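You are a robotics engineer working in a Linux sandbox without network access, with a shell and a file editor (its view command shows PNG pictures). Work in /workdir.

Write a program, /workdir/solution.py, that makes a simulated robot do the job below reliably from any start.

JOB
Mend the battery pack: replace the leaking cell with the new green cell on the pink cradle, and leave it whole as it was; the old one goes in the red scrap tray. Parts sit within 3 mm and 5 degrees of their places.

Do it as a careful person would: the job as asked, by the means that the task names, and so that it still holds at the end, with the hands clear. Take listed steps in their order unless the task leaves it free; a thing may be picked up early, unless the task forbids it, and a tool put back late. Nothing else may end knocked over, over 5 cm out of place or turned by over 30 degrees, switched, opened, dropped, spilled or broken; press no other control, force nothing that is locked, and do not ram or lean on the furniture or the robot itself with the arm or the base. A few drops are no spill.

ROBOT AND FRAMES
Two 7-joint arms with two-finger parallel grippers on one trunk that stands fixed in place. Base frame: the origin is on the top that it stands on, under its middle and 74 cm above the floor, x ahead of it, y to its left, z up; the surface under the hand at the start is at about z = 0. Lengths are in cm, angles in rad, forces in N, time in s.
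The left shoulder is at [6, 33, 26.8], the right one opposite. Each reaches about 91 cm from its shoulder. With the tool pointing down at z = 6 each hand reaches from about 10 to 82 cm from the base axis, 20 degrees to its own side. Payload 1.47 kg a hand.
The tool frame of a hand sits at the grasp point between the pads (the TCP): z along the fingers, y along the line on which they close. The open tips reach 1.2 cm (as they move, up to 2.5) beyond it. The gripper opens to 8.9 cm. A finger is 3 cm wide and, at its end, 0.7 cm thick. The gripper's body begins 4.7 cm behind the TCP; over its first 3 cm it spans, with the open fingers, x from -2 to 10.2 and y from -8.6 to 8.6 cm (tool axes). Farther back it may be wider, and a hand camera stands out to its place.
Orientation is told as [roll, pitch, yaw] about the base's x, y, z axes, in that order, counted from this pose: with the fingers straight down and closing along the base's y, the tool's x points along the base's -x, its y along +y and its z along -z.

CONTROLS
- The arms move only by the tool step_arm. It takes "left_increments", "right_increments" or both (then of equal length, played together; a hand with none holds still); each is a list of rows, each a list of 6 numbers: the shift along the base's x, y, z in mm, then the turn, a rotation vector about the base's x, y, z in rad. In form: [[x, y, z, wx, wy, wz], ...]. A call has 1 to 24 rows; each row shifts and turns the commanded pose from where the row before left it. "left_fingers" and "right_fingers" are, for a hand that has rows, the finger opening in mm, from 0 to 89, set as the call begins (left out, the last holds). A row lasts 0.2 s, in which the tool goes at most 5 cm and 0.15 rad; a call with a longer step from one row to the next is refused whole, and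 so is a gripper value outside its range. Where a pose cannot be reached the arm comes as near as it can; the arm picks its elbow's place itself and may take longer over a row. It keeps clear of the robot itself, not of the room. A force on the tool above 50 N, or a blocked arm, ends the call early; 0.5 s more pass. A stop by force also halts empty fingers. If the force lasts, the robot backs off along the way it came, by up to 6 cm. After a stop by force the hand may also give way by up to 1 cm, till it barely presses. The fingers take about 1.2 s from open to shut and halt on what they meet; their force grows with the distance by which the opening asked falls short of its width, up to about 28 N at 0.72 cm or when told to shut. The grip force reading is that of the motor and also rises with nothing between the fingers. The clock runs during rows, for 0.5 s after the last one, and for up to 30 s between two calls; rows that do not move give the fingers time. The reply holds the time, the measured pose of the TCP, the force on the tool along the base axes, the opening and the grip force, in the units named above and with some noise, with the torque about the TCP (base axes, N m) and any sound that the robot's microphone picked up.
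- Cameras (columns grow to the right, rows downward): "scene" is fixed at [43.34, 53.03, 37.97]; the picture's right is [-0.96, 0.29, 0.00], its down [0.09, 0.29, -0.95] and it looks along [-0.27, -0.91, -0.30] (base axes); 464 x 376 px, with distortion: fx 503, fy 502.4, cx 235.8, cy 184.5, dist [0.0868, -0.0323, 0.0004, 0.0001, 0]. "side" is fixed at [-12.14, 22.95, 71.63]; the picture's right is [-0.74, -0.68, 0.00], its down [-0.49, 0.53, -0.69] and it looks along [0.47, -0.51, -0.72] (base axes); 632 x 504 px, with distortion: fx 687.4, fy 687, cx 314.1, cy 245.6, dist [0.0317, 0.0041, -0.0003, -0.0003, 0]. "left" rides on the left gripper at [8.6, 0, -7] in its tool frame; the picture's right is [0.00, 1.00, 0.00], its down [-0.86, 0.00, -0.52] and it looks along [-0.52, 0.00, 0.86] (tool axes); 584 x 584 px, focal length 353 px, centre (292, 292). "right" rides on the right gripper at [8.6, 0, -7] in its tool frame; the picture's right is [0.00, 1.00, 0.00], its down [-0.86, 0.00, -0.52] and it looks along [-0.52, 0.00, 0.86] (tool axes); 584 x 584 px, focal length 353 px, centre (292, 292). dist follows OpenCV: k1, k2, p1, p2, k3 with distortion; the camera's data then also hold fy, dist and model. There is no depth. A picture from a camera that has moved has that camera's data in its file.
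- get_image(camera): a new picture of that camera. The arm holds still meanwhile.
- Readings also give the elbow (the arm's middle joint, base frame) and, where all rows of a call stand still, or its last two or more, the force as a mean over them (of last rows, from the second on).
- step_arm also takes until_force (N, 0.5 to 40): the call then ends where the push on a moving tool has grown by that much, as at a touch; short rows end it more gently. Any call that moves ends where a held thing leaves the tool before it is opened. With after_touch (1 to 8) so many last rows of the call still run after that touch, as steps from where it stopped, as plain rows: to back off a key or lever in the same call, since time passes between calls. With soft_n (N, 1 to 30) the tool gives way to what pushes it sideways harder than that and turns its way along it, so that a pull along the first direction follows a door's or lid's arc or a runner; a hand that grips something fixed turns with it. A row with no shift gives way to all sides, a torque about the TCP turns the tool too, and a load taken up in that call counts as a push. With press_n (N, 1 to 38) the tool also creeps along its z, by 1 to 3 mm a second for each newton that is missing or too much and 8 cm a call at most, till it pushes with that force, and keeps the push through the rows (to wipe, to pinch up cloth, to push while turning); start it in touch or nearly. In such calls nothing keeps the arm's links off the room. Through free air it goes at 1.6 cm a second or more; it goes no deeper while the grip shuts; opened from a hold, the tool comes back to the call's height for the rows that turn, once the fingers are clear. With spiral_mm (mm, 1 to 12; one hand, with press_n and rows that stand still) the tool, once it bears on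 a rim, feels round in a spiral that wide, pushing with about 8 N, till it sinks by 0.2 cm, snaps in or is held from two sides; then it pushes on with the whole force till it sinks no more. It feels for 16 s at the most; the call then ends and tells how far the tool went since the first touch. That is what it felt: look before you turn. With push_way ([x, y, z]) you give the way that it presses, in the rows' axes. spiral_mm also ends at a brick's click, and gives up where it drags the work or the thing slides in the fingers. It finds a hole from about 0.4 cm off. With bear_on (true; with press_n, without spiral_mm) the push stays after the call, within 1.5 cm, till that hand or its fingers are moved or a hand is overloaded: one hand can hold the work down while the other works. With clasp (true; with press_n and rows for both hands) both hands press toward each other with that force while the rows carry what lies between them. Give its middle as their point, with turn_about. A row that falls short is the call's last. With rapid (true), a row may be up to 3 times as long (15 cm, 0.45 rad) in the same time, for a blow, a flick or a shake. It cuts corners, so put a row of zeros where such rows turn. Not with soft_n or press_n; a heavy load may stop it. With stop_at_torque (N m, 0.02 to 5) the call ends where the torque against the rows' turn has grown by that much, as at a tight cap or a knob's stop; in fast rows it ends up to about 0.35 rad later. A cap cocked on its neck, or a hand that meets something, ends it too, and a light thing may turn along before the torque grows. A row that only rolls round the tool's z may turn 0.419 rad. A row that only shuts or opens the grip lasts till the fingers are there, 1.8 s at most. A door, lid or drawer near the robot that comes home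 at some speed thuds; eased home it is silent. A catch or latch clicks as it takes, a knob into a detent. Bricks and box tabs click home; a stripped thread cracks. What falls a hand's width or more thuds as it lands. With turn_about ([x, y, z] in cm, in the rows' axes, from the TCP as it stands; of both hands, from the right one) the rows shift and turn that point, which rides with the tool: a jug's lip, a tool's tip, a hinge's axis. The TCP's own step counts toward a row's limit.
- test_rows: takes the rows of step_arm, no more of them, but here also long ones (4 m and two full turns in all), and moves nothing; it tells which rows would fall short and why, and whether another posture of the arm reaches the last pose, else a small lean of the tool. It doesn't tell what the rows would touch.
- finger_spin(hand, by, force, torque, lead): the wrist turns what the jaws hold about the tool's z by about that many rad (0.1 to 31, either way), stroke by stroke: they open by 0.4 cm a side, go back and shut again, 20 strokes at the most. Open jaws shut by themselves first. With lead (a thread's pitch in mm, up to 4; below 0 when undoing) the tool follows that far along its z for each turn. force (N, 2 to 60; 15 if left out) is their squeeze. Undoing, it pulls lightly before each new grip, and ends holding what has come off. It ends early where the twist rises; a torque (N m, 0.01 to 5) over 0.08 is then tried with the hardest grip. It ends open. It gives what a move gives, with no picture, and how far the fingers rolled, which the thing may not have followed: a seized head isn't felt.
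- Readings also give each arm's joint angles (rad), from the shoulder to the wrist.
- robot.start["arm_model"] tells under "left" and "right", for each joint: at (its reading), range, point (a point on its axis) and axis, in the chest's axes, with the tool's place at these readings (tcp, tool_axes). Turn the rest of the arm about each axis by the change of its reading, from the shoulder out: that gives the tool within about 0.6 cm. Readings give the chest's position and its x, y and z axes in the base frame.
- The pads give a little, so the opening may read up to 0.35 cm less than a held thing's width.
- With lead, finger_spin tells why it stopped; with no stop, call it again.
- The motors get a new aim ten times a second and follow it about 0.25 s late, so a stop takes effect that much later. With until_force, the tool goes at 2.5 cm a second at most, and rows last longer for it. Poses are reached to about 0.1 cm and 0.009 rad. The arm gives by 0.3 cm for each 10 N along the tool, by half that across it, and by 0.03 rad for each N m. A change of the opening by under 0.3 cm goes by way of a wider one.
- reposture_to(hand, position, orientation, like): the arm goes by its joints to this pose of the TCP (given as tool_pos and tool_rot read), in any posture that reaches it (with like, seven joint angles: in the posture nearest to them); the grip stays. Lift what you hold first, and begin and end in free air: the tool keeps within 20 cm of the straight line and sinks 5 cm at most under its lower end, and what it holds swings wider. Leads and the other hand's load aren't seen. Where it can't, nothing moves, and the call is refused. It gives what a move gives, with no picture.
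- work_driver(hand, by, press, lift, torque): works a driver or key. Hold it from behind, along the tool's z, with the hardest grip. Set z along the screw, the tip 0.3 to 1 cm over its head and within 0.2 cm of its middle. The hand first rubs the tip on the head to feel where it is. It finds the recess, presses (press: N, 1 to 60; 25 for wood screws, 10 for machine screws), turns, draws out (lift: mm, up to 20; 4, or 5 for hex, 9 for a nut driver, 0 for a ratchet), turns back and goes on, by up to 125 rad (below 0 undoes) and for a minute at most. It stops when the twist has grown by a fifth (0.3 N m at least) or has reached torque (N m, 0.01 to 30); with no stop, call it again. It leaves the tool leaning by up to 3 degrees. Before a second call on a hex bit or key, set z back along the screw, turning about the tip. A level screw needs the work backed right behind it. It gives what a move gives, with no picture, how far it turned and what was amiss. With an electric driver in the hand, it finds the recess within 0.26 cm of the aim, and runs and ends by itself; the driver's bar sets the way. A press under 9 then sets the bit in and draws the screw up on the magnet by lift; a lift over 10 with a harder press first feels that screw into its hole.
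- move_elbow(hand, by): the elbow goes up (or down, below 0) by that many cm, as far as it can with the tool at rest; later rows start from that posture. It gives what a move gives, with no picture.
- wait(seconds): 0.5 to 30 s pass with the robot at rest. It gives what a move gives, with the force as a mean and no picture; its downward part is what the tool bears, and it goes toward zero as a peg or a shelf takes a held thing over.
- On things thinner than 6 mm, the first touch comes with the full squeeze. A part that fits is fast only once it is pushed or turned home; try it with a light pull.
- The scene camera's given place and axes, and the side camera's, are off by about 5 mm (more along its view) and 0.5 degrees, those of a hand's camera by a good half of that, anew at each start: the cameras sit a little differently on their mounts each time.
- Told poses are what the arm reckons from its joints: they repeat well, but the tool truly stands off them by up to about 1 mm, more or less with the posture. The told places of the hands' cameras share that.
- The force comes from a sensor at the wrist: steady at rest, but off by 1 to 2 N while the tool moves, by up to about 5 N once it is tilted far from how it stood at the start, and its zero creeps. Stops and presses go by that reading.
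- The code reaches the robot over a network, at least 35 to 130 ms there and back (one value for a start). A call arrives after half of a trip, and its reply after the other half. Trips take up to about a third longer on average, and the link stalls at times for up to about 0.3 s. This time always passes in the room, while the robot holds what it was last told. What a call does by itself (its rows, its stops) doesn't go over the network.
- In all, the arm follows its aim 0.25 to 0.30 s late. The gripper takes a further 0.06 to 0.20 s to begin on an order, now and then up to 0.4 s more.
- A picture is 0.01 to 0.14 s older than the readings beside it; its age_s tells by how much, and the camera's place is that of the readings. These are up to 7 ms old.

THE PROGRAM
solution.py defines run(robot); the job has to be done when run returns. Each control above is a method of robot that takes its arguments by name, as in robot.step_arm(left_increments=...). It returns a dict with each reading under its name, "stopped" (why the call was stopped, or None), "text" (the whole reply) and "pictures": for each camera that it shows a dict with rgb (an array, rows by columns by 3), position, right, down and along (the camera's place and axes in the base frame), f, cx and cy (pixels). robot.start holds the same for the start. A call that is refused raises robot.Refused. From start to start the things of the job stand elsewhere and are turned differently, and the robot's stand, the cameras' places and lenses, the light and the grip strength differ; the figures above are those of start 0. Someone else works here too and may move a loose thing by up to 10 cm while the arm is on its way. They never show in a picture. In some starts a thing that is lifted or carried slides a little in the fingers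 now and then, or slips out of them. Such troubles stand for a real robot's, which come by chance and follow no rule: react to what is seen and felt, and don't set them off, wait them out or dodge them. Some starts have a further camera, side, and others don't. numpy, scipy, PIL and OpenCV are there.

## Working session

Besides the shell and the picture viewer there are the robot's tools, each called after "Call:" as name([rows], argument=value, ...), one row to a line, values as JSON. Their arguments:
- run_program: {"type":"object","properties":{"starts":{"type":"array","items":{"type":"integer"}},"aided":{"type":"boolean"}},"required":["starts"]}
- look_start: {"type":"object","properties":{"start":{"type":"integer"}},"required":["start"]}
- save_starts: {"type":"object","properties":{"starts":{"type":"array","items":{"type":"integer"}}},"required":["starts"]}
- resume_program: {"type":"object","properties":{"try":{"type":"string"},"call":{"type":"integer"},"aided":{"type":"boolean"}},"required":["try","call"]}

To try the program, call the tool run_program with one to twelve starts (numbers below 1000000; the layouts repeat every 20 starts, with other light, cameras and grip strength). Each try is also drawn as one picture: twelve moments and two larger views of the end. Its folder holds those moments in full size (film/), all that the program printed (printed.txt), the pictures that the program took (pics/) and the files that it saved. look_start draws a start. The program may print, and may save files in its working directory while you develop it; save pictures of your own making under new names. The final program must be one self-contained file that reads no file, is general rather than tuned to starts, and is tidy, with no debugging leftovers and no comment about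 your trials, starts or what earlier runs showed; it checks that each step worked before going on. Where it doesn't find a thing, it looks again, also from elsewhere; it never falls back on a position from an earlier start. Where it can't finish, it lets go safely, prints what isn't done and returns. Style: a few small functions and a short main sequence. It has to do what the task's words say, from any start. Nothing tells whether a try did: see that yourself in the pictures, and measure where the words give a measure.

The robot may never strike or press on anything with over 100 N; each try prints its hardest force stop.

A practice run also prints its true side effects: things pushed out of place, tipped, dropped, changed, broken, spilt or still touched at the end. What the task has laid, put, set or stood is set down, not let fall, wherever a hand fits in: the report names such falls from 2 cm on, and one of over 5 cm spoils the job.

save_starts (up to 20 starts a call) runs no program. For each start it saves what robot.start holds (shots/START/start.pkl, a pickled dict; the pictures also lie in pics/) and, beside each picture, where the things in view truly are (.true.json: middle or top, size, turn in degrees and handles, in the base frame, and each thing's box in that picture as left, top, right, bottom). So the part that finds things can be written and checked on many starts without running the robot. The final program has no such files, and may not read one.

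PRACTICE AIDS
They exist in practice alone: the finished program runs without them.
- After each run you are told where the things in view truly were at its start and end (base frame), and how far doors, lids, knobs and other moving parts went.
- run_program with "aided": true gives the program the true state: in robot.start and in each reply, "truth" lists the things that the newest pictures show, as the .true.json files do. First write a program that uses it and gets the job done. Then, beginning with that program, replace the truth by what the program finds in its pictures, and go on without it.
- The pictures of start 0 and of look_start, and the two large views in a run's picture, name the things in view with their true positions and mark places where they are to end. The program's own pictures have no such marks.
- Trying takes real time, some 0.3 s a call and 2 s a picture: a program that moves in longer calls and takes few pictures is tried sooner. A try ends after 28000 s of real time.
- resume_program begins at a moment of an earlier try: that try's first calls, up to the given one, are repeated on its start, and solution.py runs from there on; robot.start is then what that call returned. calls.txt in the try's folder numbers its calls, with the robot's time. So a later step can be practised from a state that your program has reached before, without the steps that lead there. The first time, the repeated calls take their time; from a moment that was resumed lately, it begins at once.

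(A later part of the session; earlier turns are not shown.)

View /workdir/pics/scenes.png

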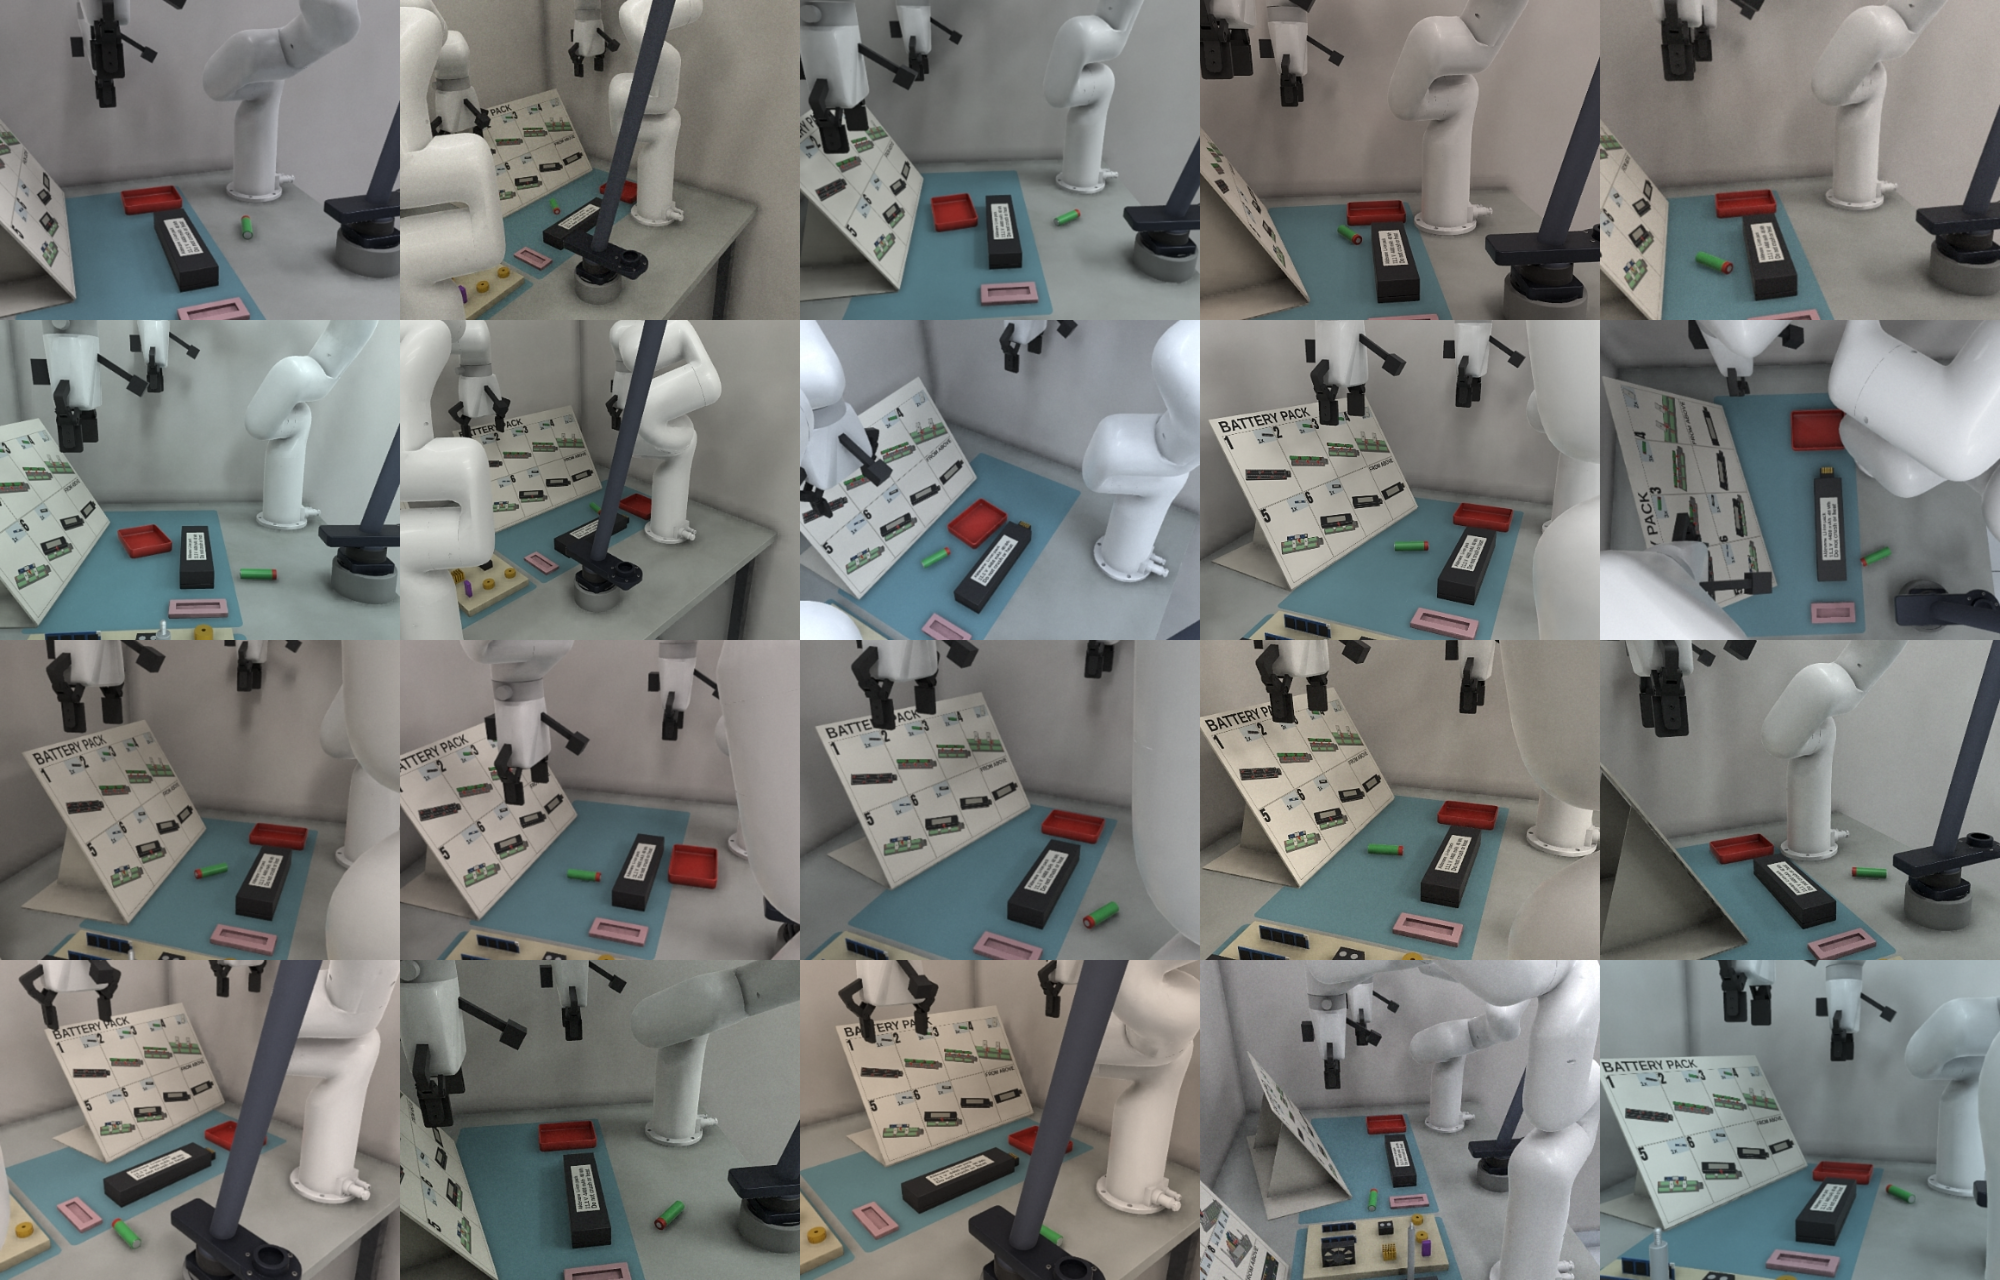

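```bash
cd /workdir; mkdir -p dev; cat > dev/base.py <<'E'
import numpy as np, cv2, pickle
from scipy.spatial.transform import Rotation as Rot
DOWN=np.diag([-1.,1.,-1.])
class Arm:
    def __init__(s,robot,side):
        s.robot=robot; s.side=side; s.r=robot.start
    def __getitem__(s,k): return np.array(s.r[f'{s.side}_{k}'])
    @property
    def pos(s): return s['tool_pos']
    @property
    def rot(s): return Rot.from_euler('xyz',s['tool_rot'])
    def rows(s,rows,fingers=None,**kw):
        a={f'{s.side}_increments':[list(map(float,r)) for r in rows]}
        if fingers is not None: a[f'{s.side}_fingers']=float(fingers)
        s.r=s.robot.step_arm(**a,**kw); return s.r
    def go(s,pos,rpy=None,fingers=None,step=4.,hold=0,**kw):
        d=np.array(pos,float)-s.pos
        w=np.zeros(3) if rpy is None else (Rot.from_euler('xyz',rpy)*s.rot.inv()).as_rotvec()
        n=int(max(1,np.ceil(np.linalg.norm(d)/step),np.ceil(np.linalg.norm(w)/.14)))
        rows=[np.r_[d*10/n,w/n]]*n+[np.zeros(6)]*hold
        while rows:
            r=s.rows(rows[:24],fingers,**kw); rows=rows[24:]
            if r['stopped']: break
        s.log('go %s'%np.round(pos,2))
        return r
    def grip(s,mm,n=3):
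        s.rows([np.zeros(6)]*n,mm); s.log('grip %s'%mm)
    def log(s,t):
        extra=[l for l in s.r['text'].split('\n') if not l.startswith(('left_','right_','t:','chest'))]
        print(t,'t',s.r['t'],'pos',s.pos,'rot',s['tool_rot'],'F',s['ft_force'],'T',s['ft_torque'],'w',s['gripper_width'],'g',s['grasp_force'],s.r['stopped'],extra)
    def pic(s,cam=None):
        r=s.robot.get_image(camera=cam or s.side); s.last=r
        return r['pictures'][cam or s.side]
def truth(r):
    t=r.get('truth')
    if isinstance(t,dict): t=t['things']
    for x in t or []:
        if x.get('centre',[0,0])[1]<9: print('   T',{k:v for k,v in x.items() if k!='box'})
E
cat dev/base.py > solution.py; cat >> solution.py <<'E'
def run(robot):
    L=Arm(robot,'left'); R=Arm(robot,'right')
    L.go([33,15,33],[0,0,0])
    n=np.array([-.81,0,.59]); up=np.array([.59,0,.81]); c=np.array([56.3,-23.2,13.3])
    rpy=[0,-0.40,0]
    M=Rot.from_euler('xyz',rpy).as_matrix()@DOWN
    for u,y in ((5,-12),(5,0),(5,12),(-6,10)):
        cam=c+up*u+[0,y,0]+n*19
        R.go(cam-M@[8.6,0,-7],rpy); R.pic()
    R.go([30,-11,12],[0,0,0]); R.pic(); truth(R.last)
    R.go([28.3,-11,12],[0,0,np.pi/2]); R.pic(); 
    R.go([28.3,-11,5],[0,0,np.pi/2],fingers=75); R.pic(); R.pic('scene')
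    print(R.last['text'])
E
```

```text
(no output)
```

Call:
run_program(starts=[0], aided=true)

```text
start 0: the program ran to its end; ended at 14 s after 16 calls; force stops 0; side effects: none; picture: runs/002_start0/film.png
truly, at the start (base frame, cm): green cell middle [14.9, -15.3, 0.9], turned -109.0 degrees; battery pack lid middle [28.3, -11.0, 2.2], turned -90.0 degrees; scrap top [29.8, -33.2, 0.4], turned 0.0 degrees; red scrap tray middle [29.8, -33.2, 1.1], turned 0.0 degrees; battery leaflet middle [56.3, -23.2, 13.3], turned -87.0 degrees; battery pack shell middle [28.3, -12.3, 1.5], turned -90.0 degrees; pink cradle middle [28.3, 6.2, 0.5], turned 0.0 degrees; copier memory module middle [44.3, 15.9, 2.3], turned -90.0 degrees; black power module middle [34.8, 17.4, 2.7], turned -90.0 degrees; knurled thumb nut middle [27.8, 15.2, 2.4], turned 90.0 degrees; copier memory module middle [44.3, 19.9, 2.3], turned -90.0 degrees; parts rack middle [37.3, 20.4, 0.9], turned -90.0 degrees; knurled thumb nut middle [27.8, 20.7, 2.4], turned 90.0 degrees; gold heat sink middle [34.8, 24.4, 2.8], turned -90.0 degrees; square case fan middle [44.3, 24.9, 3.4], turned -90.0 degrees
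truly, at the end (base frame, cm): green cell middle [14.9, -15.3, 0.9], turned -109.0 degrees; battery pack lid middle [28.3, -11.0, 2.2], turned -90.0 degrees; scrap top [29.8, -33.2, 0.4], turned 0.0 degrees; battery pack shell middle [28.3, -12.3, 1.5], turned -90.0 degrees; pink cradle middle [28.3, 6.2, 0.5], turned 0.0 degrees; red scrap tray middle [29.8, -33.2, 1.1], turned 0.0 degrees; knurled thumb nut middle [27.8, 15.2, 2.4], turned 90.0 degrees; black power module middle [34.8, 17.4, 2.7], turned -90.0 degrees; battery leaflet middle [56.3, -23.2, 13.3], turned -87.0 degrees; copier memory module middle [44.3, 15.9, 2.3], turned -90.0 degrees; knurled thumb nut middle [27.8, 20.7, 2.4], turned 90.0 degrees; gold heat sink middle [34.8, 24.4, 2.8], turned -90.0 degrees; parts rack middle [37.3, 20.4, 0.9], turned -90.0 degrees; copier memory module middle [44.3, 19.9, 2.3], turned -90.0 degrees; square case fan middle [44.3, 24.9, 3.4], turned -90.0 degrees; top bar middle [44.8, 44.0, 1.5], turned -90.0 degrees
1 0.1 0.2] T [0.   0.01 0.01] w 8.88 g 0.0 None ["left joints allow a turn about the tool's z of: [1.92, -6.283]"]
go [ 54.51 -35.2   25.46] t 3.5 pos [ 54.46 -35.2   25.49] rot [ 0.    -0.396  0.004] F [ 0.1 -0.2  0. ] T [0.01 0.01 0.02] w 8.88 g 0.0 None ["right joints allow a turn about the tool's z of: [0.698, -5.934]"]
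go [ 54.51 -23.2   25.46] t 5.1 pos [ 54.58 -23.15  25.44] rot [-0.005 -0.401  0.   ] F [ 0.1 -0.3  0.2] T [0.03 0.01 0.02] w 8.88 g 0.0 None ["right joints allow a turn about the tool's z of: [0.524, -6.283]"]
go [ 54.51 -11.2   25.46] t 6.4 pos [ 54.4  -11.19  25.48] rot [ 0.005 -0.403 -0.003] F [ 0.2 -0.6  0.3] T [0.07 0.03 0.03] w 8.88 g 0.1 None ["right joints allow a turn about the tool's z of: [0.175, -6.283]"]
go [ 48.02 -13.2   16.55] t 8.1 pos [ 48.07 -13.32  16.53] rot [ 0.  -0.4  0. ] F [-0.1 -0.1  0.1] T [-0.01  0.    0.01] w 8.88 g 0.1 None ["right joints allow a turn about the tool's z of: [0.175, -6.283]"]
go [ 30 -11  12] t 9.9 pos [ 30.01 -10.95  11.99] rot [-0.002 -0.009  0.002] F [0.4 0.1 0.7] T [0.   0.05 0.01] w 8.88 g 0.0 None ["right joints allow a turn about the tool's z of: [0.0, -6.283]"]
   T {'name': 'green cell', 'centre': [14.9, -15.3, 0.9], 'size': [6.5, 1.8, 1.8], 'yaw': -109.0, 'tilt': 0, 'foot_top_z': [0.0, 1.8]}
   T {'name': 'battery pack lid', 'centre': [28.3, -11.0, 2.2], 'size': [21.6, 5.9, 2.5], 'yaw': -90.0, 'tilt': 0, 'foot_top_z': [1.0, 3.5]}
   T {'name': 'scrap', 'top': [29.8, -33.2, 0.4], 'size': [11.4, 8.4], 'yaw': 0.0}
   T {'name': 'battery pack shell', 'centre': [28.3, -12.3, 1.5], 'size': [24.2, 5.9, 3.0], 'yaw': -90.0, 'tilt': 0, 'foot_top_z': [0.0, 3.1]}
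   T {'name': 'pink cradle', 'centre': [28.3, 6.2, 0.5], 'size': [9.0, 4.0, 0.9], 'yaw': 0.0, 'tilt': 0, 'foot_top_z': [0.0, 0.9]}
   T {'name': 'red scrap tray', 'centre': [29.8, -33.2, 1.1], 'size': [12.0, 9.0, 2.2], 'yaw': 0.0, 'tilt': 0, 'foot_top_z': [0.0, 2.2]}
   T {'name': 'battery leaflet', 'centre': [56.3, -23.2, 13.3], 'size': [42.0, 19.3, 26.5], 'yaw': -87.0, 'tilt': 0, 'foot_top_z': [0.0, 26.5]}
go [ 28.3 -11.   12. ] t 13.1 pos [ 28.37 -10.99  11.99] rot [0.    0.005 1.573] F [ 0.3 -0.1  0.1] T [0.   0.05 0.  ] w 8.88 g 0.1 None ["right joints allow a turn about the tool's z of: [1.571, -5.411]"]
go [ 28.3 -11.    5. ] t 14.2 pos [ 28.24 -10.95   5.01] rot [1.000e-03 7.000e-03 1.571e+00] F [-0.1  0.1 -0.3] T [-0.03 -0.02  0.  ] w 7.48 g 0.1 None ["right joints allow a turn about the tool's z of: [1.571, -5.236]"]
taken
```

```bash
cd /workdir; ls runs/002_start0 runs/002_start0/pics; cat > mont.py <<'E'
import sys,cv2,numpy as np,glob
# mont.py out cols size files...
out,cols,size=sys.argv[1],int(sys.argv[2]),int(sys.argv[3])
ims=[]
for f in sys.argv[4:]:
    im=cv2.imread(f)
    if im.shape[0]==im.shape[1]: im=im[::-1,::-1]
    s=size/max(im.shape[:2]); im=cv2.resize(im,None,fx=s,fy=s,interpolation=cv2.INTER_CUBIC if s>1 else cv2.INTER_AREA)
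    c=np.zeros((size,size,3),np.uint8); c[:im.shape[0],:im.shape[1]]=im[:size,:size]
    cv2.putText(c,f.replace('runs/','').replace('/pics','').replace('.png',''),(3,12),0,.4,(0,255,255),1)
    ims.append(c)
while len(ims)%cols: ims.append(ims[0]*0)
cv2.imwrite('pics/'+out+'.png',np.vstack([np.hstack(ims[i:i+cols]) for i in range(0,len(ims),cols)]))
E
python3 mont.py a 2 800 $(ls runs/002_start0/pics/*.png | grep -v 000_ | head -4);python3 mont.py b 2 700 $(ls runs/002_start0/pics/*.png | tail -4)
```

```text
runs/002_start0:
calls.txt
film
film.png
pics
printed.txt
solution.py

runs/002_start0/pics:
000_left.json
000_left.png
000_right.json
000_right.png
000_scene.json
000_scene.png
000_side.json
000_side.png
003_right.json
003_right.png
006_right.json
006_right.png
008_right.json
008_right.png
010_right.json
010_right.png
012_right.json
012_right.png
015_right.json
015_right.png
017_right.json
017_right.png
018_scene.json
018_scene.png
```

View /workdir/pics/a.png

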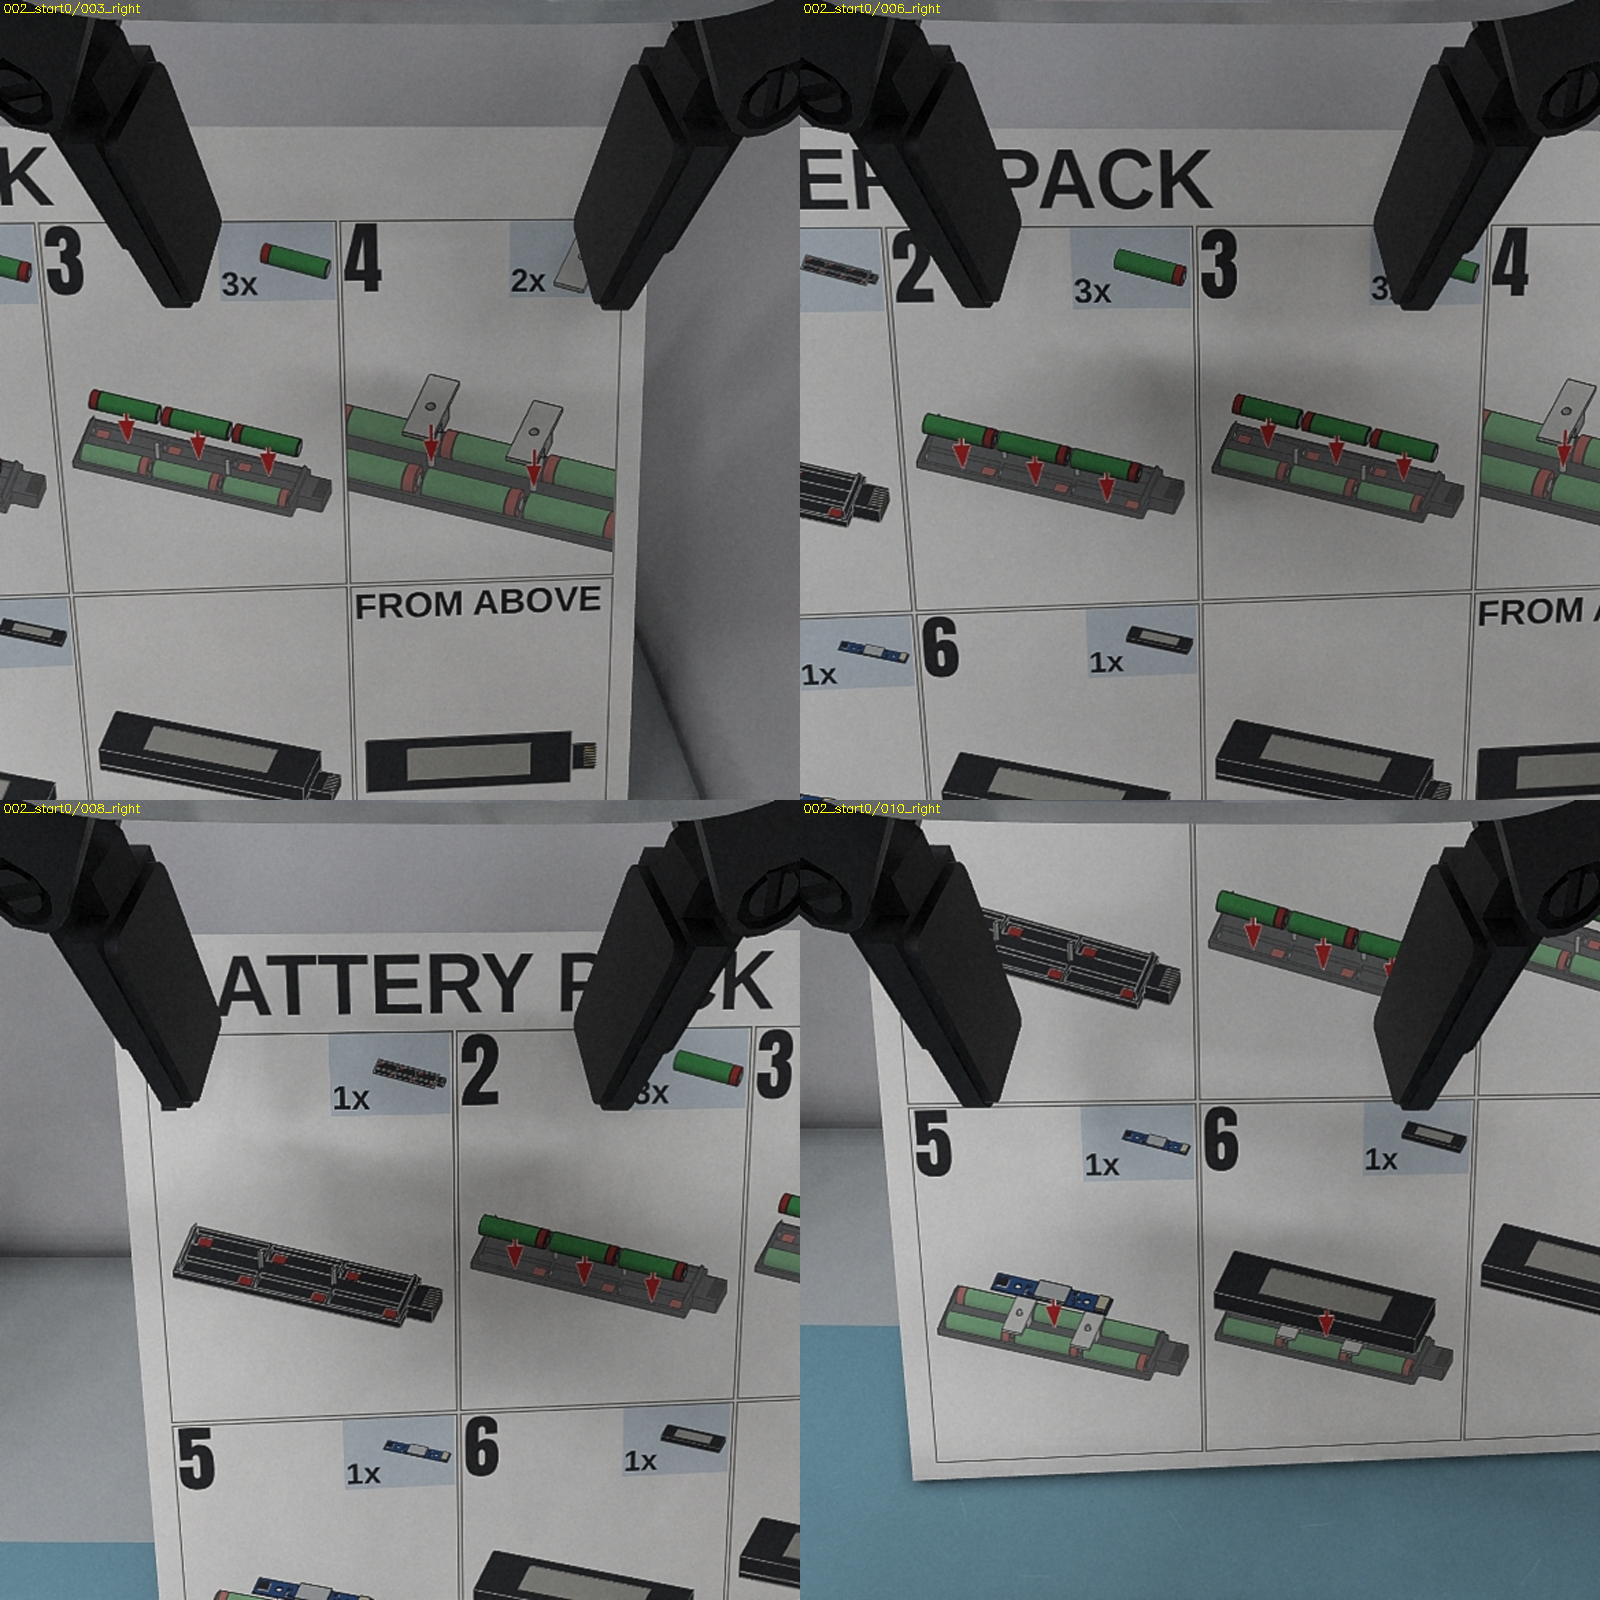

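View /workdir/pics/b.png

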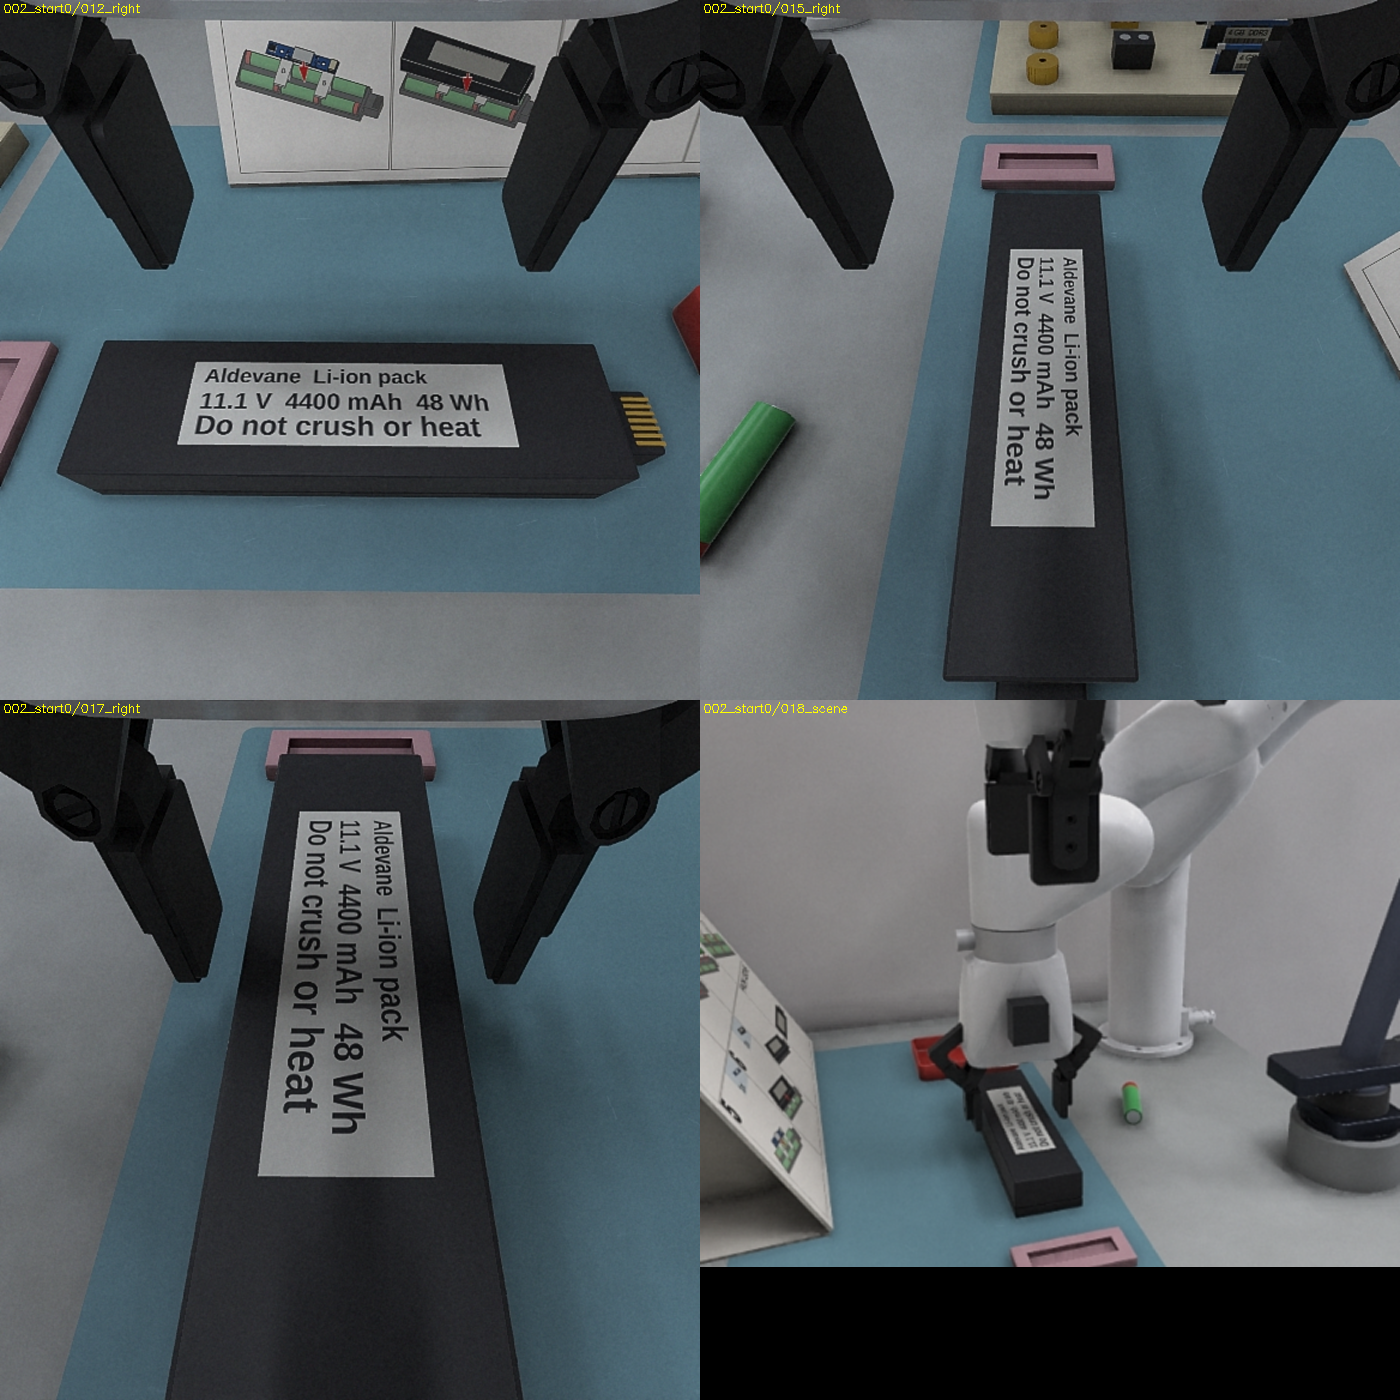

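```bash
cd /workdir; sed -i "s/not l.startswith(('left_','right_','t:','chest'))/not l.startswith(('left','right','t:','chest'))/" dev/base.py; cat dev/base.py > solution.py; cat >> solution.py <<'E'
def run(robot):
    L=Arm(robot,'left'); R=Arm(robot,'right')
    T=robot.start['truth']
    if isinstance(T,dict): T=T['things']
    x,y,_=[t for t in T if t['name']=='battery pack lid'][0]['centre']
    L.go([33,25,33],[0,0,0])
    q=[0,0,np.pi/2]
    R.go([x,y,12],q,fingers=75)
    R.go([x,y,3.8],q)
    R.grip(50,5); R.pic()
    for z in (4.1,4.5,5,7,10): R.go([x,y,z],q)
    R.pic('scene')
    R.go([x+11,y,10],q)
    R.go([x+11,y,4],q)
    R.go([x+11,y,2],q,until_force=4)
    R.grip(75,4)
    R.go([x+11,y,10],q,fingers=89)
    R.go([x,y,10],q);R.pic();truth(R.last)
    R.go([x,y,5.5],q);R.pic()
    R.go([x,y+8,9],q);R.pic()
    R.go([x+6,y,11],[0,0,0]);R.pic();truth(R.last)
    R.go([x,y,5],[0,0,0]);R.pic()
    R.go([x,y+3.4,5],[0,-.5,0]);R.pic()
    R.pic('scene')
E
```

```text
(no output)
```

Call:
run_program(starts=[0], aided=true)

```text
start 0: the program ran to its end; ended at 30 s after 29 calls; force stops 0; side effects: bp shell was pushed out of place; picture: runs/003_start0/film.png
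truly, at the start (base frame, cm): green cell middle [14.9, -15.3, 0.9], turned -109.0 degrees; battery pack lid middle [28.3, -11.0, 2.2], turned -90.0 degrees; scrap top [29.8, -33.2, 0.4], turned 0.0 degrees; red scrap tray middle [29.8, -33.2, 1.1], turned 0.0 degrees; battery leaflet middle [56.3, -23.2, 13.3], turned -87.0 degrees; battery pack shell middle [28.3, -12.3, 1.5], turned -90.0 degrees; pink cradle middle [28.3, 6.2, 0.5], turned 0.0 degrees; copier memory module middle [44.3, 15.9, 2.3], turned -90.0 degrees; black power module middle [34.8, 17.4, 2.7], turned -90.0 degrees; knurled thumb nut middle [27.8, 15.2, 2.4], turned 90.0 degrees; copier memory module middle [44.3, 19.9, 2.3], turned -90.0 degrees; parts rack middle [37.3, 20.4, 0.9], turned -90.0 degrees; knurled thumb nut middle [27.8, 20.7, 2.4], turned 90.0 degrees; gold heat sink middle [34.8, 24.4, 2.8], turned -90.0 degrees; square case fan middle [44.3, 24.9, 3.4], turned -90.0 degrees
truly, at the end (base frame, cm): green cell middle [14.9, -15.3, 0.9], turned -109.0 degrees; battery pack lid middle [39.4, -10.9, 2.2], turned -90.0 degrees; scrap top [29.8, -33.2, 0.4], turned 0.0 degrees; battery pack shell middle [39.4, -12.2, 1.5], turned -90.0 degrees; pink cradle middle [28.3, 6.2, 0.5], turned 0.0 degrees; red scrap tray middle [29.8, -33.2, 1.1], turned 0.0 degrees; knurled thumb nut middle [27.8, 15.2, 2.4], turned 90.0 degrees; black power module middle [34.8, 17.4, 2.7], turned -90.0 degrees; battery leaflet middle [56.3, -23.2, 13.3], turned -87.0 degrees; gold heat sink middle [34.8, 24.4, 2.8], turned -90.0 degrees; copier memory module middle [44.3, 15.9, 2.3], turned -90.0 degrees; knurled thumb nut middle [27.8, 20.7, 2.4], turned 90.0 degrees; square case fan middle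 [44.3, 24.9, 3.4], turned -90.0 degrees; parts rack middle [37.3, 20.4, 0.9], turned -90.0 degrees; copier memory module middle [44.3, 19.9, 2.3], turned -90.0 degrees; top bar middle [44.8, 44.0, 1.5], turned -90.0 degrees
e': [14.9, -15.3, 0.9], 'size': [6.5, 1.8, 1.8], 'yaw': -109.0, 'tilt': 0, 'foot_top_z': [0.0, 1.8]}
   T {'name': 'battery pack lid', 'centre': [39.4, -10.9, 2.2], 'size': [21.6, 5.9, 2.5], 'yaw': -90.0, 'tilt': 0, 'foot_top_z': [1.0, 3.5]}
   T {'name': 'scrap', 'top': [29.8, -33.2, 0.4], 'size': [11.4, 8.4], 'yaw': 0.0}
   T {'name': 'battery pack shell', 'centre': [39.4, -12.2, 1.5], 'size': [24.2, 5.9, 3.0], 'yaw': -90.0, 'tilt': 0, 'foot_top_z': [0.0, 3.1]}
   T {'name': 'pink cradle', 'centre': [28.3, 6.2, 0.5], 'size': [9.0, 4.0, 0.9], 'yaw': 0.0, 'tilt': 0, 'foot_top_z': [0.0, 0.9]}
   T {'name': 'red scrap tray', 'centre': [29.8, -33.2, 1.1], 'size': [12.0, 9.0, 2.2], 'yaw': 0.0, 'tilt': 0, 'foot_top_z': [0.0, 2.2]}
   T {'name': 'battery leaflet', 'centre': [56.3, -23.2, 13.3], 'size': [42.0, 19.3, 26.5], 'yaw': -87.0, 'tilt': 0, 'foot_top_z': [0.0, 26.5]}
go [ 28.3 -11.    5.5] t 22.7 pos [ 28.29 -11.03   5.43] rot [0.005 0.003 1.571] F [ 0.5 -0.1  0.2] T [0.01 0.07 0.  ] w 8.88 g 0.1 None []
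go [28.3 -3.   9. ] t 24.1 pos [28.25 -2.98  9.02] rot [ 0.    -0.004  1.569] F [ 0.1 -0.5 -0.2] T [0.08 0.01 0.01] w 8.88 g 0.1 None []
go [ 34.3 -11.   11. ] t 27.3 pos [ 34.3  -11.01  11.1 ] rot [ 0.    -0.002  0.004] F [ 0.3 -0.1  0.3] T [0.01 0.04 0.  ] w 8.88 g 0.1 None []
   T {'name': 'green cell', 'centre': [14.9, -15.3, 0.9], 'size': [6.5, 1.8, 1.8], 'yaw': -109.0, 'tilt': 0, 'foot_top_z': [0.0, 1.8]}
   T {'name': 'battery pack lid', 'centre': [39.4, -10.9, 2.2], 'size': [21.6, 5.9, 2.5], 'yaw': -90.0, 'tilt': 0, 'foot_top_z': [1.0, 3.5]}
   T {'name': 'scrap', 'top': [29.8, -33.2, 0.4], 'size': [11.4, 8.4], 'yaw': 0.0}
   T {'name': 'battery pack shell', 'centre': [39.4, -12.2, 1.5], 'size': [24.2, 5.9, 3.0], 'yaw': -90.0, 'tilt': 0, 'foot_top_z': [0.0, 3.1]}
   T {'name': 'pink cradle', 'centre': [28.3, 6.2, 0.5], 'size': [9.0, 4.0, 0.9], 'yaw': 0.0, 'tilt': 0, 'foot_top_z': [0.0, 0.9]}
   T {'name': 'battery leaflet', 'centre': [56.3, -23.2, 13.3], 'size': [42.0, 19.3, 26.5], 'yaw': -87.0, 'tilt': 0, 'foot_top_z': [0.0, 26.5]}
   T {'name': 'red scrap tray', 'centre': [29.8, -33.2, 1.1], 'size': [12.0, 9.0, 2.2], 'yaw': 0.0, 'tilt': 0, 'foot_top_z': [0.0, 2.2]}
go [ 28.3 -11.    5. ] t 28.7 pos [ 28.31 -11.04   4.98] rot [-0.002  0.    -0.002] F [ 0.3 -0.3  0.2] T [0.05 0.05 0.01] w 8.88 g 0.1 None []
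go [28.3 -7.6  5. ] t 29.7 pos [ 28.26 -10.53   4.96] rot [-0.002 -0.065 -0.002] F [-0.1 -0.4  0.7] T [ 0.06 -0.01  0.01] w 8.88 g 0.1 None []
```

```bash
cd /workdir; grep -v '^   T' runs/003_start0/printed.txt | head -16; ls runs/003_start0/pics/*.png; python3 mont.py a 2 600 $(ls runs/003_start0/pics/*.png | grep -v 000_ | head -2)
```

```text
go [33 25 33] t 2.4 pos [32.99 25.02 32.95] rot [0.    0.    0.002] F [0.  0.2 0.2] T [-0.01  0.    0.  ] w 8.88 g 0.0 None []
go [ 28.3 -11.   12. ] t 5.5 pos [ 28.24 -10.93  11.98] rot [0.002 0.003 1.571] F [0.5 0.2 0. ] T [-0.02  0.07  0.01] w 7.48 g 0.1 None []
go [ 28.3 -11.    3.8] t 6.9 pos [ 28.3  -11.1    3.78] rot [ 0.002 -0.002  1.569] F [ 0.1 -0.2  0.4] T [0.03 0.02 0.  ] w 7.48 g 0.1 None []
grip 50 t 9.1 pos [ 28.3  -11.09   3.81] rot [ 0.002 -0.002  1.571] F [-0.5 -0.3  0.7] T [0.   0.01 0.01] w 5.88 g 23.2 None []
go [ 28.3 -11.    4.1] t 10.1 pos [ 28.33 -11.     3.96] rot [ 0.002 -0.002  1.571] F [ 0.3  0.  -3.5] T [0.01 0.04 0.  ] w 5.88 g 23.4 None []
go [ 28.3 -11.    4.5] t 11.0 pos [ 28.31 -11.01   4.63] rot [-0.009  0.     1.57 ] F [ 0.5 -0.5 -3.1] T [ 0.08  0.06 -0.01] w 5.88 g 22.5 None []
go [ 28.3 -11.    5. ] t 11.8 pos [ 28.3  -11.01   5.  ] rot [ 0.    -0.004  1.571] F [ 0.1 -0.3 -3.7] T [0.05 0.02 0.  ] w 5.88 g 23.6 None []
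go [ 28.3 -11.    7. ] t 12.7 pos [ 28.27 -10.98   6.93] rot [0.003 0.005 1.571] F [ 0.3 -0.2 -3.8] T [0.04 0.05 0.  ] w 5.88 g 22.9 None []
go [ 28.3 -11.   10. ] t 13.5 pos [ 28.27 -10.96  10.08] rot [0.    0.002 1.569] F [-0.1 -0.2 -3.6] T [ 0.03 -0.01 -0.01] w 5.88 g 22.7 None []
go [ 39.3 -11.   10. ] t 14.9 pos [ 39.33 -10.98   9.92] rot [0.002 0.002 1.571] F [ 0.5  0.1 -3.7] T [0.   0.07 0.  ] w 5.88 g 23.4 None []
go [ 39.3 -11.    4. ] t 15.9 pos [ 39.3  -11.09   4.06] rot [ 0.002 -0.007  1.571] F [ 0.3  0.2 -3.8] T [-0.01  0.05  0.01] w 5.88 g 23.0 None []
go [ 39.3 -11.    2. ] t 17.1 pos [ 39.32 -10.99   3.8 ] rot [ 0.002 -0.003  1.571] F [ 0.2 -0.5 -2.2] T [0.01 0.05 0.01] w 5.88 g 23.0 stopped in row 1 (right hand): the force on the tool changed by as much as was asked; the commanded pose now lies on the row's line, as far along as the tool got ["stopped in row 1 (right hand): the force on the tool changed by as much as was asked; the commanded pose now lies on the row's line, as far along as the tool got"]
grip 75 t 19.0 pos [ 39.32 -10.99   3.79] rot [ 0.002 -0.003  1.571] F [ 0.2 -0.1  0.4] T [0.02 0.04 0.  ] w 7.52 g 0.1 None []
go [ 39.3 -11.   10. ] t 20.1 pos [ 39.24 -10.95  10.04] rot [-0.009 -0.002  1.571] F [-0.3  0.   0. ] T [ 0.01 -0.03  0.01] w 8.88 g 0.1 None []
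go [ 28.3 -11.   10. ] t 21.4 pos [ 28.36 -11.04  10.02] rot [0.    0.002 1.571] F [ 0.1 -0.1  0.3] T [0.03 0.01 0.  ] w 8.88 g 0.0 None []
go [ 28.3 -11.    5.5] t 22.7 pos [ 28.29 -11.03   5.43] rot [0.005 0.003 1.571] F [ 0.5 -0.1  0.2] T [0.01 0.07 0.  ] w 8.88 g 0.1 None []
runs/003_start0/pics/000_left.png
runs/003_start0/pics/000_right.png
runs/003_start0/pics/000_scene.png
runs/003_start0/pics/000_side.png
runs/003_start0/pics/006_right.png
runs/003_start0/pics/013_scene.png
runs/003_start0/pics/021_right.png
runs/003_start0/pics/023_right.png
runs/003_start0/pics/026_right.png
runs/003_start0/pics/028_right.png
runs/003_start0/pics/030_right.png
runs/003_start0/pics/033_right.png
runs/003_start0/pics/034_scene.png
```

View /workdir/pics/a.png

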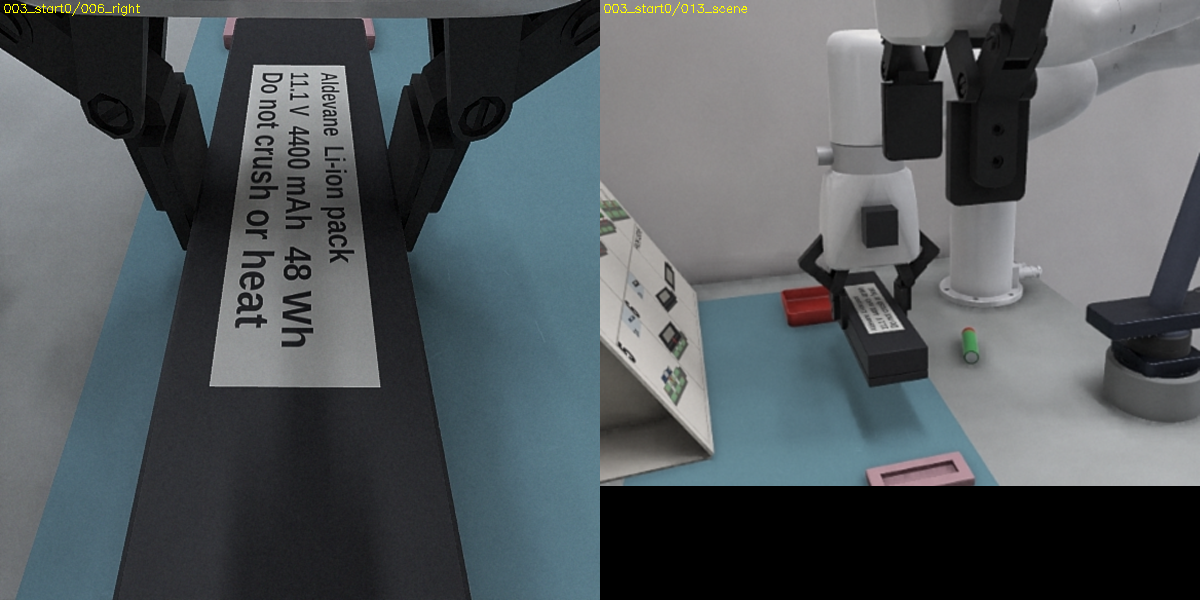

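```bash
cd /workdir; sed -i "s/,s.r\['stopped'\],extra)/,[e[:150] for e in extra])/" dev/base.py; cat dev/base.py > solution.py; cat >> solution.py <<'E'
def run(robot):
    L=Arm(robot,'left'); R=Arm(robot,'right')
    T=robot.start['truth']
    if isinstance(T,dict): T=T['things']
    x,y,_=[t for t in T if t['name']=='battery pack lid'][0]['centre']
    q=[0,0,np.pi/2]; p=[0,0,-np.pi/2]
    L.go([x,y+10,20],p,fingers=75)
    R.go([x,y-12,8],[0,0,0]);R.pic()
    R.go([x,y-13,8],q);R.pic()
    R.go([x,y-15,4],q);R.pic()
    R.go([x,y-12.8,6],q,fingers=0,hold=6)
    R.go([x,y-12.8,2],q,until_force=4)
    R.rows([np.zeros(6)]*5,press_n=15,bear_on=True);R.log('press')
    L.go([x,y,10],p)
    L.go([x,y,3.8],p)
    L.grip(45,5); L.pic(); L.pic('scene')
    for i in range(10):
        L.rows([[0,0,1,0,0,0]]); L.log('pull'); R.r=L.r; R.log('    R')
    L.pic('scene'); R.pic(); truth(R.last)
E
```

```text
(no output)
```

Call:
run_program(starts=[0], aided=true)

```text
start 0: the program ran to its end; ended at 32 s after 27 calls; force stops 0; side effects: bp shell is still touched; bp lid is still touched; picture: runs/004_start0/film.png
truly, at the start (base frame, cm): green cell middle [14.9, -15.3, 0.9], turned -109.0 degrees; battery pack lid middle [28.3, -11.0, 2.2], turned -90.0 degrees; scrap top [29.8, -33.2, 0.4], turned 0.0 degrees; red scrap tray middle [29.8, -33.2, 1.1], turned 0.0 degrees; battery leaflet middle [56.3, -23.2, 13.3], turned -87.0 degrees; battery pack shell middle [28.3, -12.3, 1.5], turned -90.0 degrees; pink cradle middle [28.3, 6.2, 0.5], turned 0.0 degrees; copier memory module middle [44.3, 15.9, 2.3], turned -90.0 degrees; black power module middle [34.8, 17.4, 2.7], turned -90.0 degrees; knurled thumb nut middle [27.8, 15.2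, 2.4], turned 90.0 degrees; copier memory module middle [44.3, 19.9, 2.3], turned -90.0 degrees; parts rack middle [37.3, 20.4, 0.9], turned -90.0 degrees; knurled thumb nut middle [27.8, 20.7, 2.4], turned 90.0 degrees; gold heat sink middle [34.8, 24.4, 2.8], turned -90.0 degrees; square case fan middle [44.3, 24.9, 3.4], turned -90.0 degrees
truly, at the end (base frame, cm): green cell middle [14.9, -15.3, 0.9], turned -109.0 degrees; battery pack lid middle [28.2, -11.0, 3.1], turned -90.0 degrees; scrap top [29.8, -33.2, 0.4], turned 0.0 degrees; battery pack shell middle [28.4, -12.3, 1.5], turned -90.0 degrees; red scrap tray middle [29.8, -33.2, 1.1], turned 0.0 degrees; pink cradle middle [28.3, 6.2, 0.5], turned 0.0 degrees; knurled thumb nut middle [27.8, 15.2, 2.4], turned 90.0 degrees; battery leaflet middle [56.3, -23.2, 13.3], turned -87.0 degrees; black power module middle [34.8, 17.4, 2.7], turned -90.0 degrees; copier memory module middle [44.3, 15.9, 2.3], turned -90.0 degrees; knurled thumb nut middle [27.8, 20.7, 2.4], turned 90.0 degrees; parts rack middle [37.3, 20.4, 0.9], turned -90.0 degrees
ot [-0.003 -0.002  1.573] F [-3.9 -1.7 15.6] T [0.05 0.14 0.08] w 0.0 g 22.5 []
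pull t 27.0 pos [ 28.35 -11.05   4.36] rot [ 0.005  0.    -1.567] F [ 1.8  0.4 -0.4] T [ 0.01 -0.12  0.21] w 5.88 g 28.8 ['heard: pop']
    R t 27.0 pos [ 28.46 -23.77   4.2 ] rot [-0.003  0.     1.573] F [-3.4 -1.5 15.1] T [0.02 0.16 0.08] w 0.0 g 22.3 ['heard: pop']
pull t 27.8 pos [ 28.3  -11.02   4.47] rot [ 0.005 -0.004 -1.568] F [ 1.7 -0.2  0.2] T [-0.04 -0.11  0.2 ] w 5.88 g 28.2 []
    R t 27.8 pos [ 28.47 -23.77   4.2 ] rot [-0.003  0.     1.573] F [-4.1 -1.6 15.7] T [0.02 0.15 0.08] w 0.0 g 21.6 []
pull t 28.7 pos [ 28.3  -11.01   4.47] rot [ 0.005 -0.003 -1.569] F [ 1.4 -0.2  0.5] T [-0.07 -0.13  0.19] w 5.88 g 27.7 []
    R t 28.7 pos [ 28.47 -23.77   4.2 ] rot [-0.003  0.     1.573] F [-3.8 -1.5 15.4] T [0.02 0.15 0.07] w 0.0 g 22.2 []
pull t 29.6 pos [ 28.3  -11.02   4.55] rot [ 3.000e-03 -1.000e-03 -1.571e+00] F [ 0.7  0.  -0.2] T [ 0.02 -0.08  0.11] w 5.88 g 28.2 []
    R t 29.6 pos [ 28.47 -23.77   4.2 ] rot [-0.003  0.     1.573] F [-3.7 -1.5 15.4] T [0.03 0.16 0.07] w 0.0 g 22.3 []
pull t 30.4 pos [ 28.26 -11.02   4.73] rot [ 0.002 -0.002 -1.574] F [-0.1  0.1 -0.4] T [-0.01 -0.02 -0.01] w 5.88 g 28.2 []
    R t 30.4 pos [ 28.47 -23.77   4.2 ] rot [-0.003  0.     1.573] F [-3.7 -1.5 15.5] T [0.02 0.17 0.08] w 0.0 g 22.1 []
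pull t 31.3 pos [ 28.25 -11.02   4.84] rot [ 0.002 -0.002 -1.574] F [ 0.1  0.4 -0.4] T [-0.05  0.02  0.  ] w 5.88 g 28.1 []
    R t 31.3 pos [ 28.47 -23.77   4.2 ] rot [-0.003  0.     1.573] F [-3.9 -1.5 15.6] T [0.02 0.15 0.07] w 0.0 g 21.7 []
   T {'name': 'green cell', 'centre': [14.9, -15.3, 0.9], 'size': [6.5, 1.8, 1.8], 'yaw': -109.0, 'tilt': 0, 'foot_top_z': [0.0, 1.8]}
   T {'name': 'battery pack lid', 'centre': [28.2, -11.0, 3.1], 'size': [21.6, 5.9, 2.5], 'yaw': -90.0, 'tilt': 0, 'foot_top_z': [1.9, 4.4]}
   T {'name': 'scrap', 'top': [29.8, -33.2, 0.4], 'size': [11.4, 8.4], 'yaw': 0.0}
   T {'name': 'battery pack shell', 'centre': [28.4, -12.3, 1.5], 'size': [24.2, 5.9, 3.0], 'yaw': -90.0, 'tilt': 0, 'foot_top_z': [0.0, 3.0]}
   T {'name': 'red scrap tray', 'centre': [29.8, -33.2, 1.1], 'size': [12.0, 9.0, 2.2], 'yaw': 0.0, 'tilt': 0, 'foot_top_z': [0.0, 2.2]}
   T {'name': 'pink cradle', 'centre': [28.3, 6.2, 0.5], 'size': [9.0, 4.0, 0.9], 'yaw': 0.0, 'tilt': 0, 'foot_top_z': [0.0, 0.9]}
   T {'name': 'battery leaflet', 'centre': [56.3, -23.2, 13.3], 'size': [42.0, 19.3, 26.5], 'yaw': -87.0, 'tilt': 0, 'foot_top_z': [0.0, 26.5]}
```

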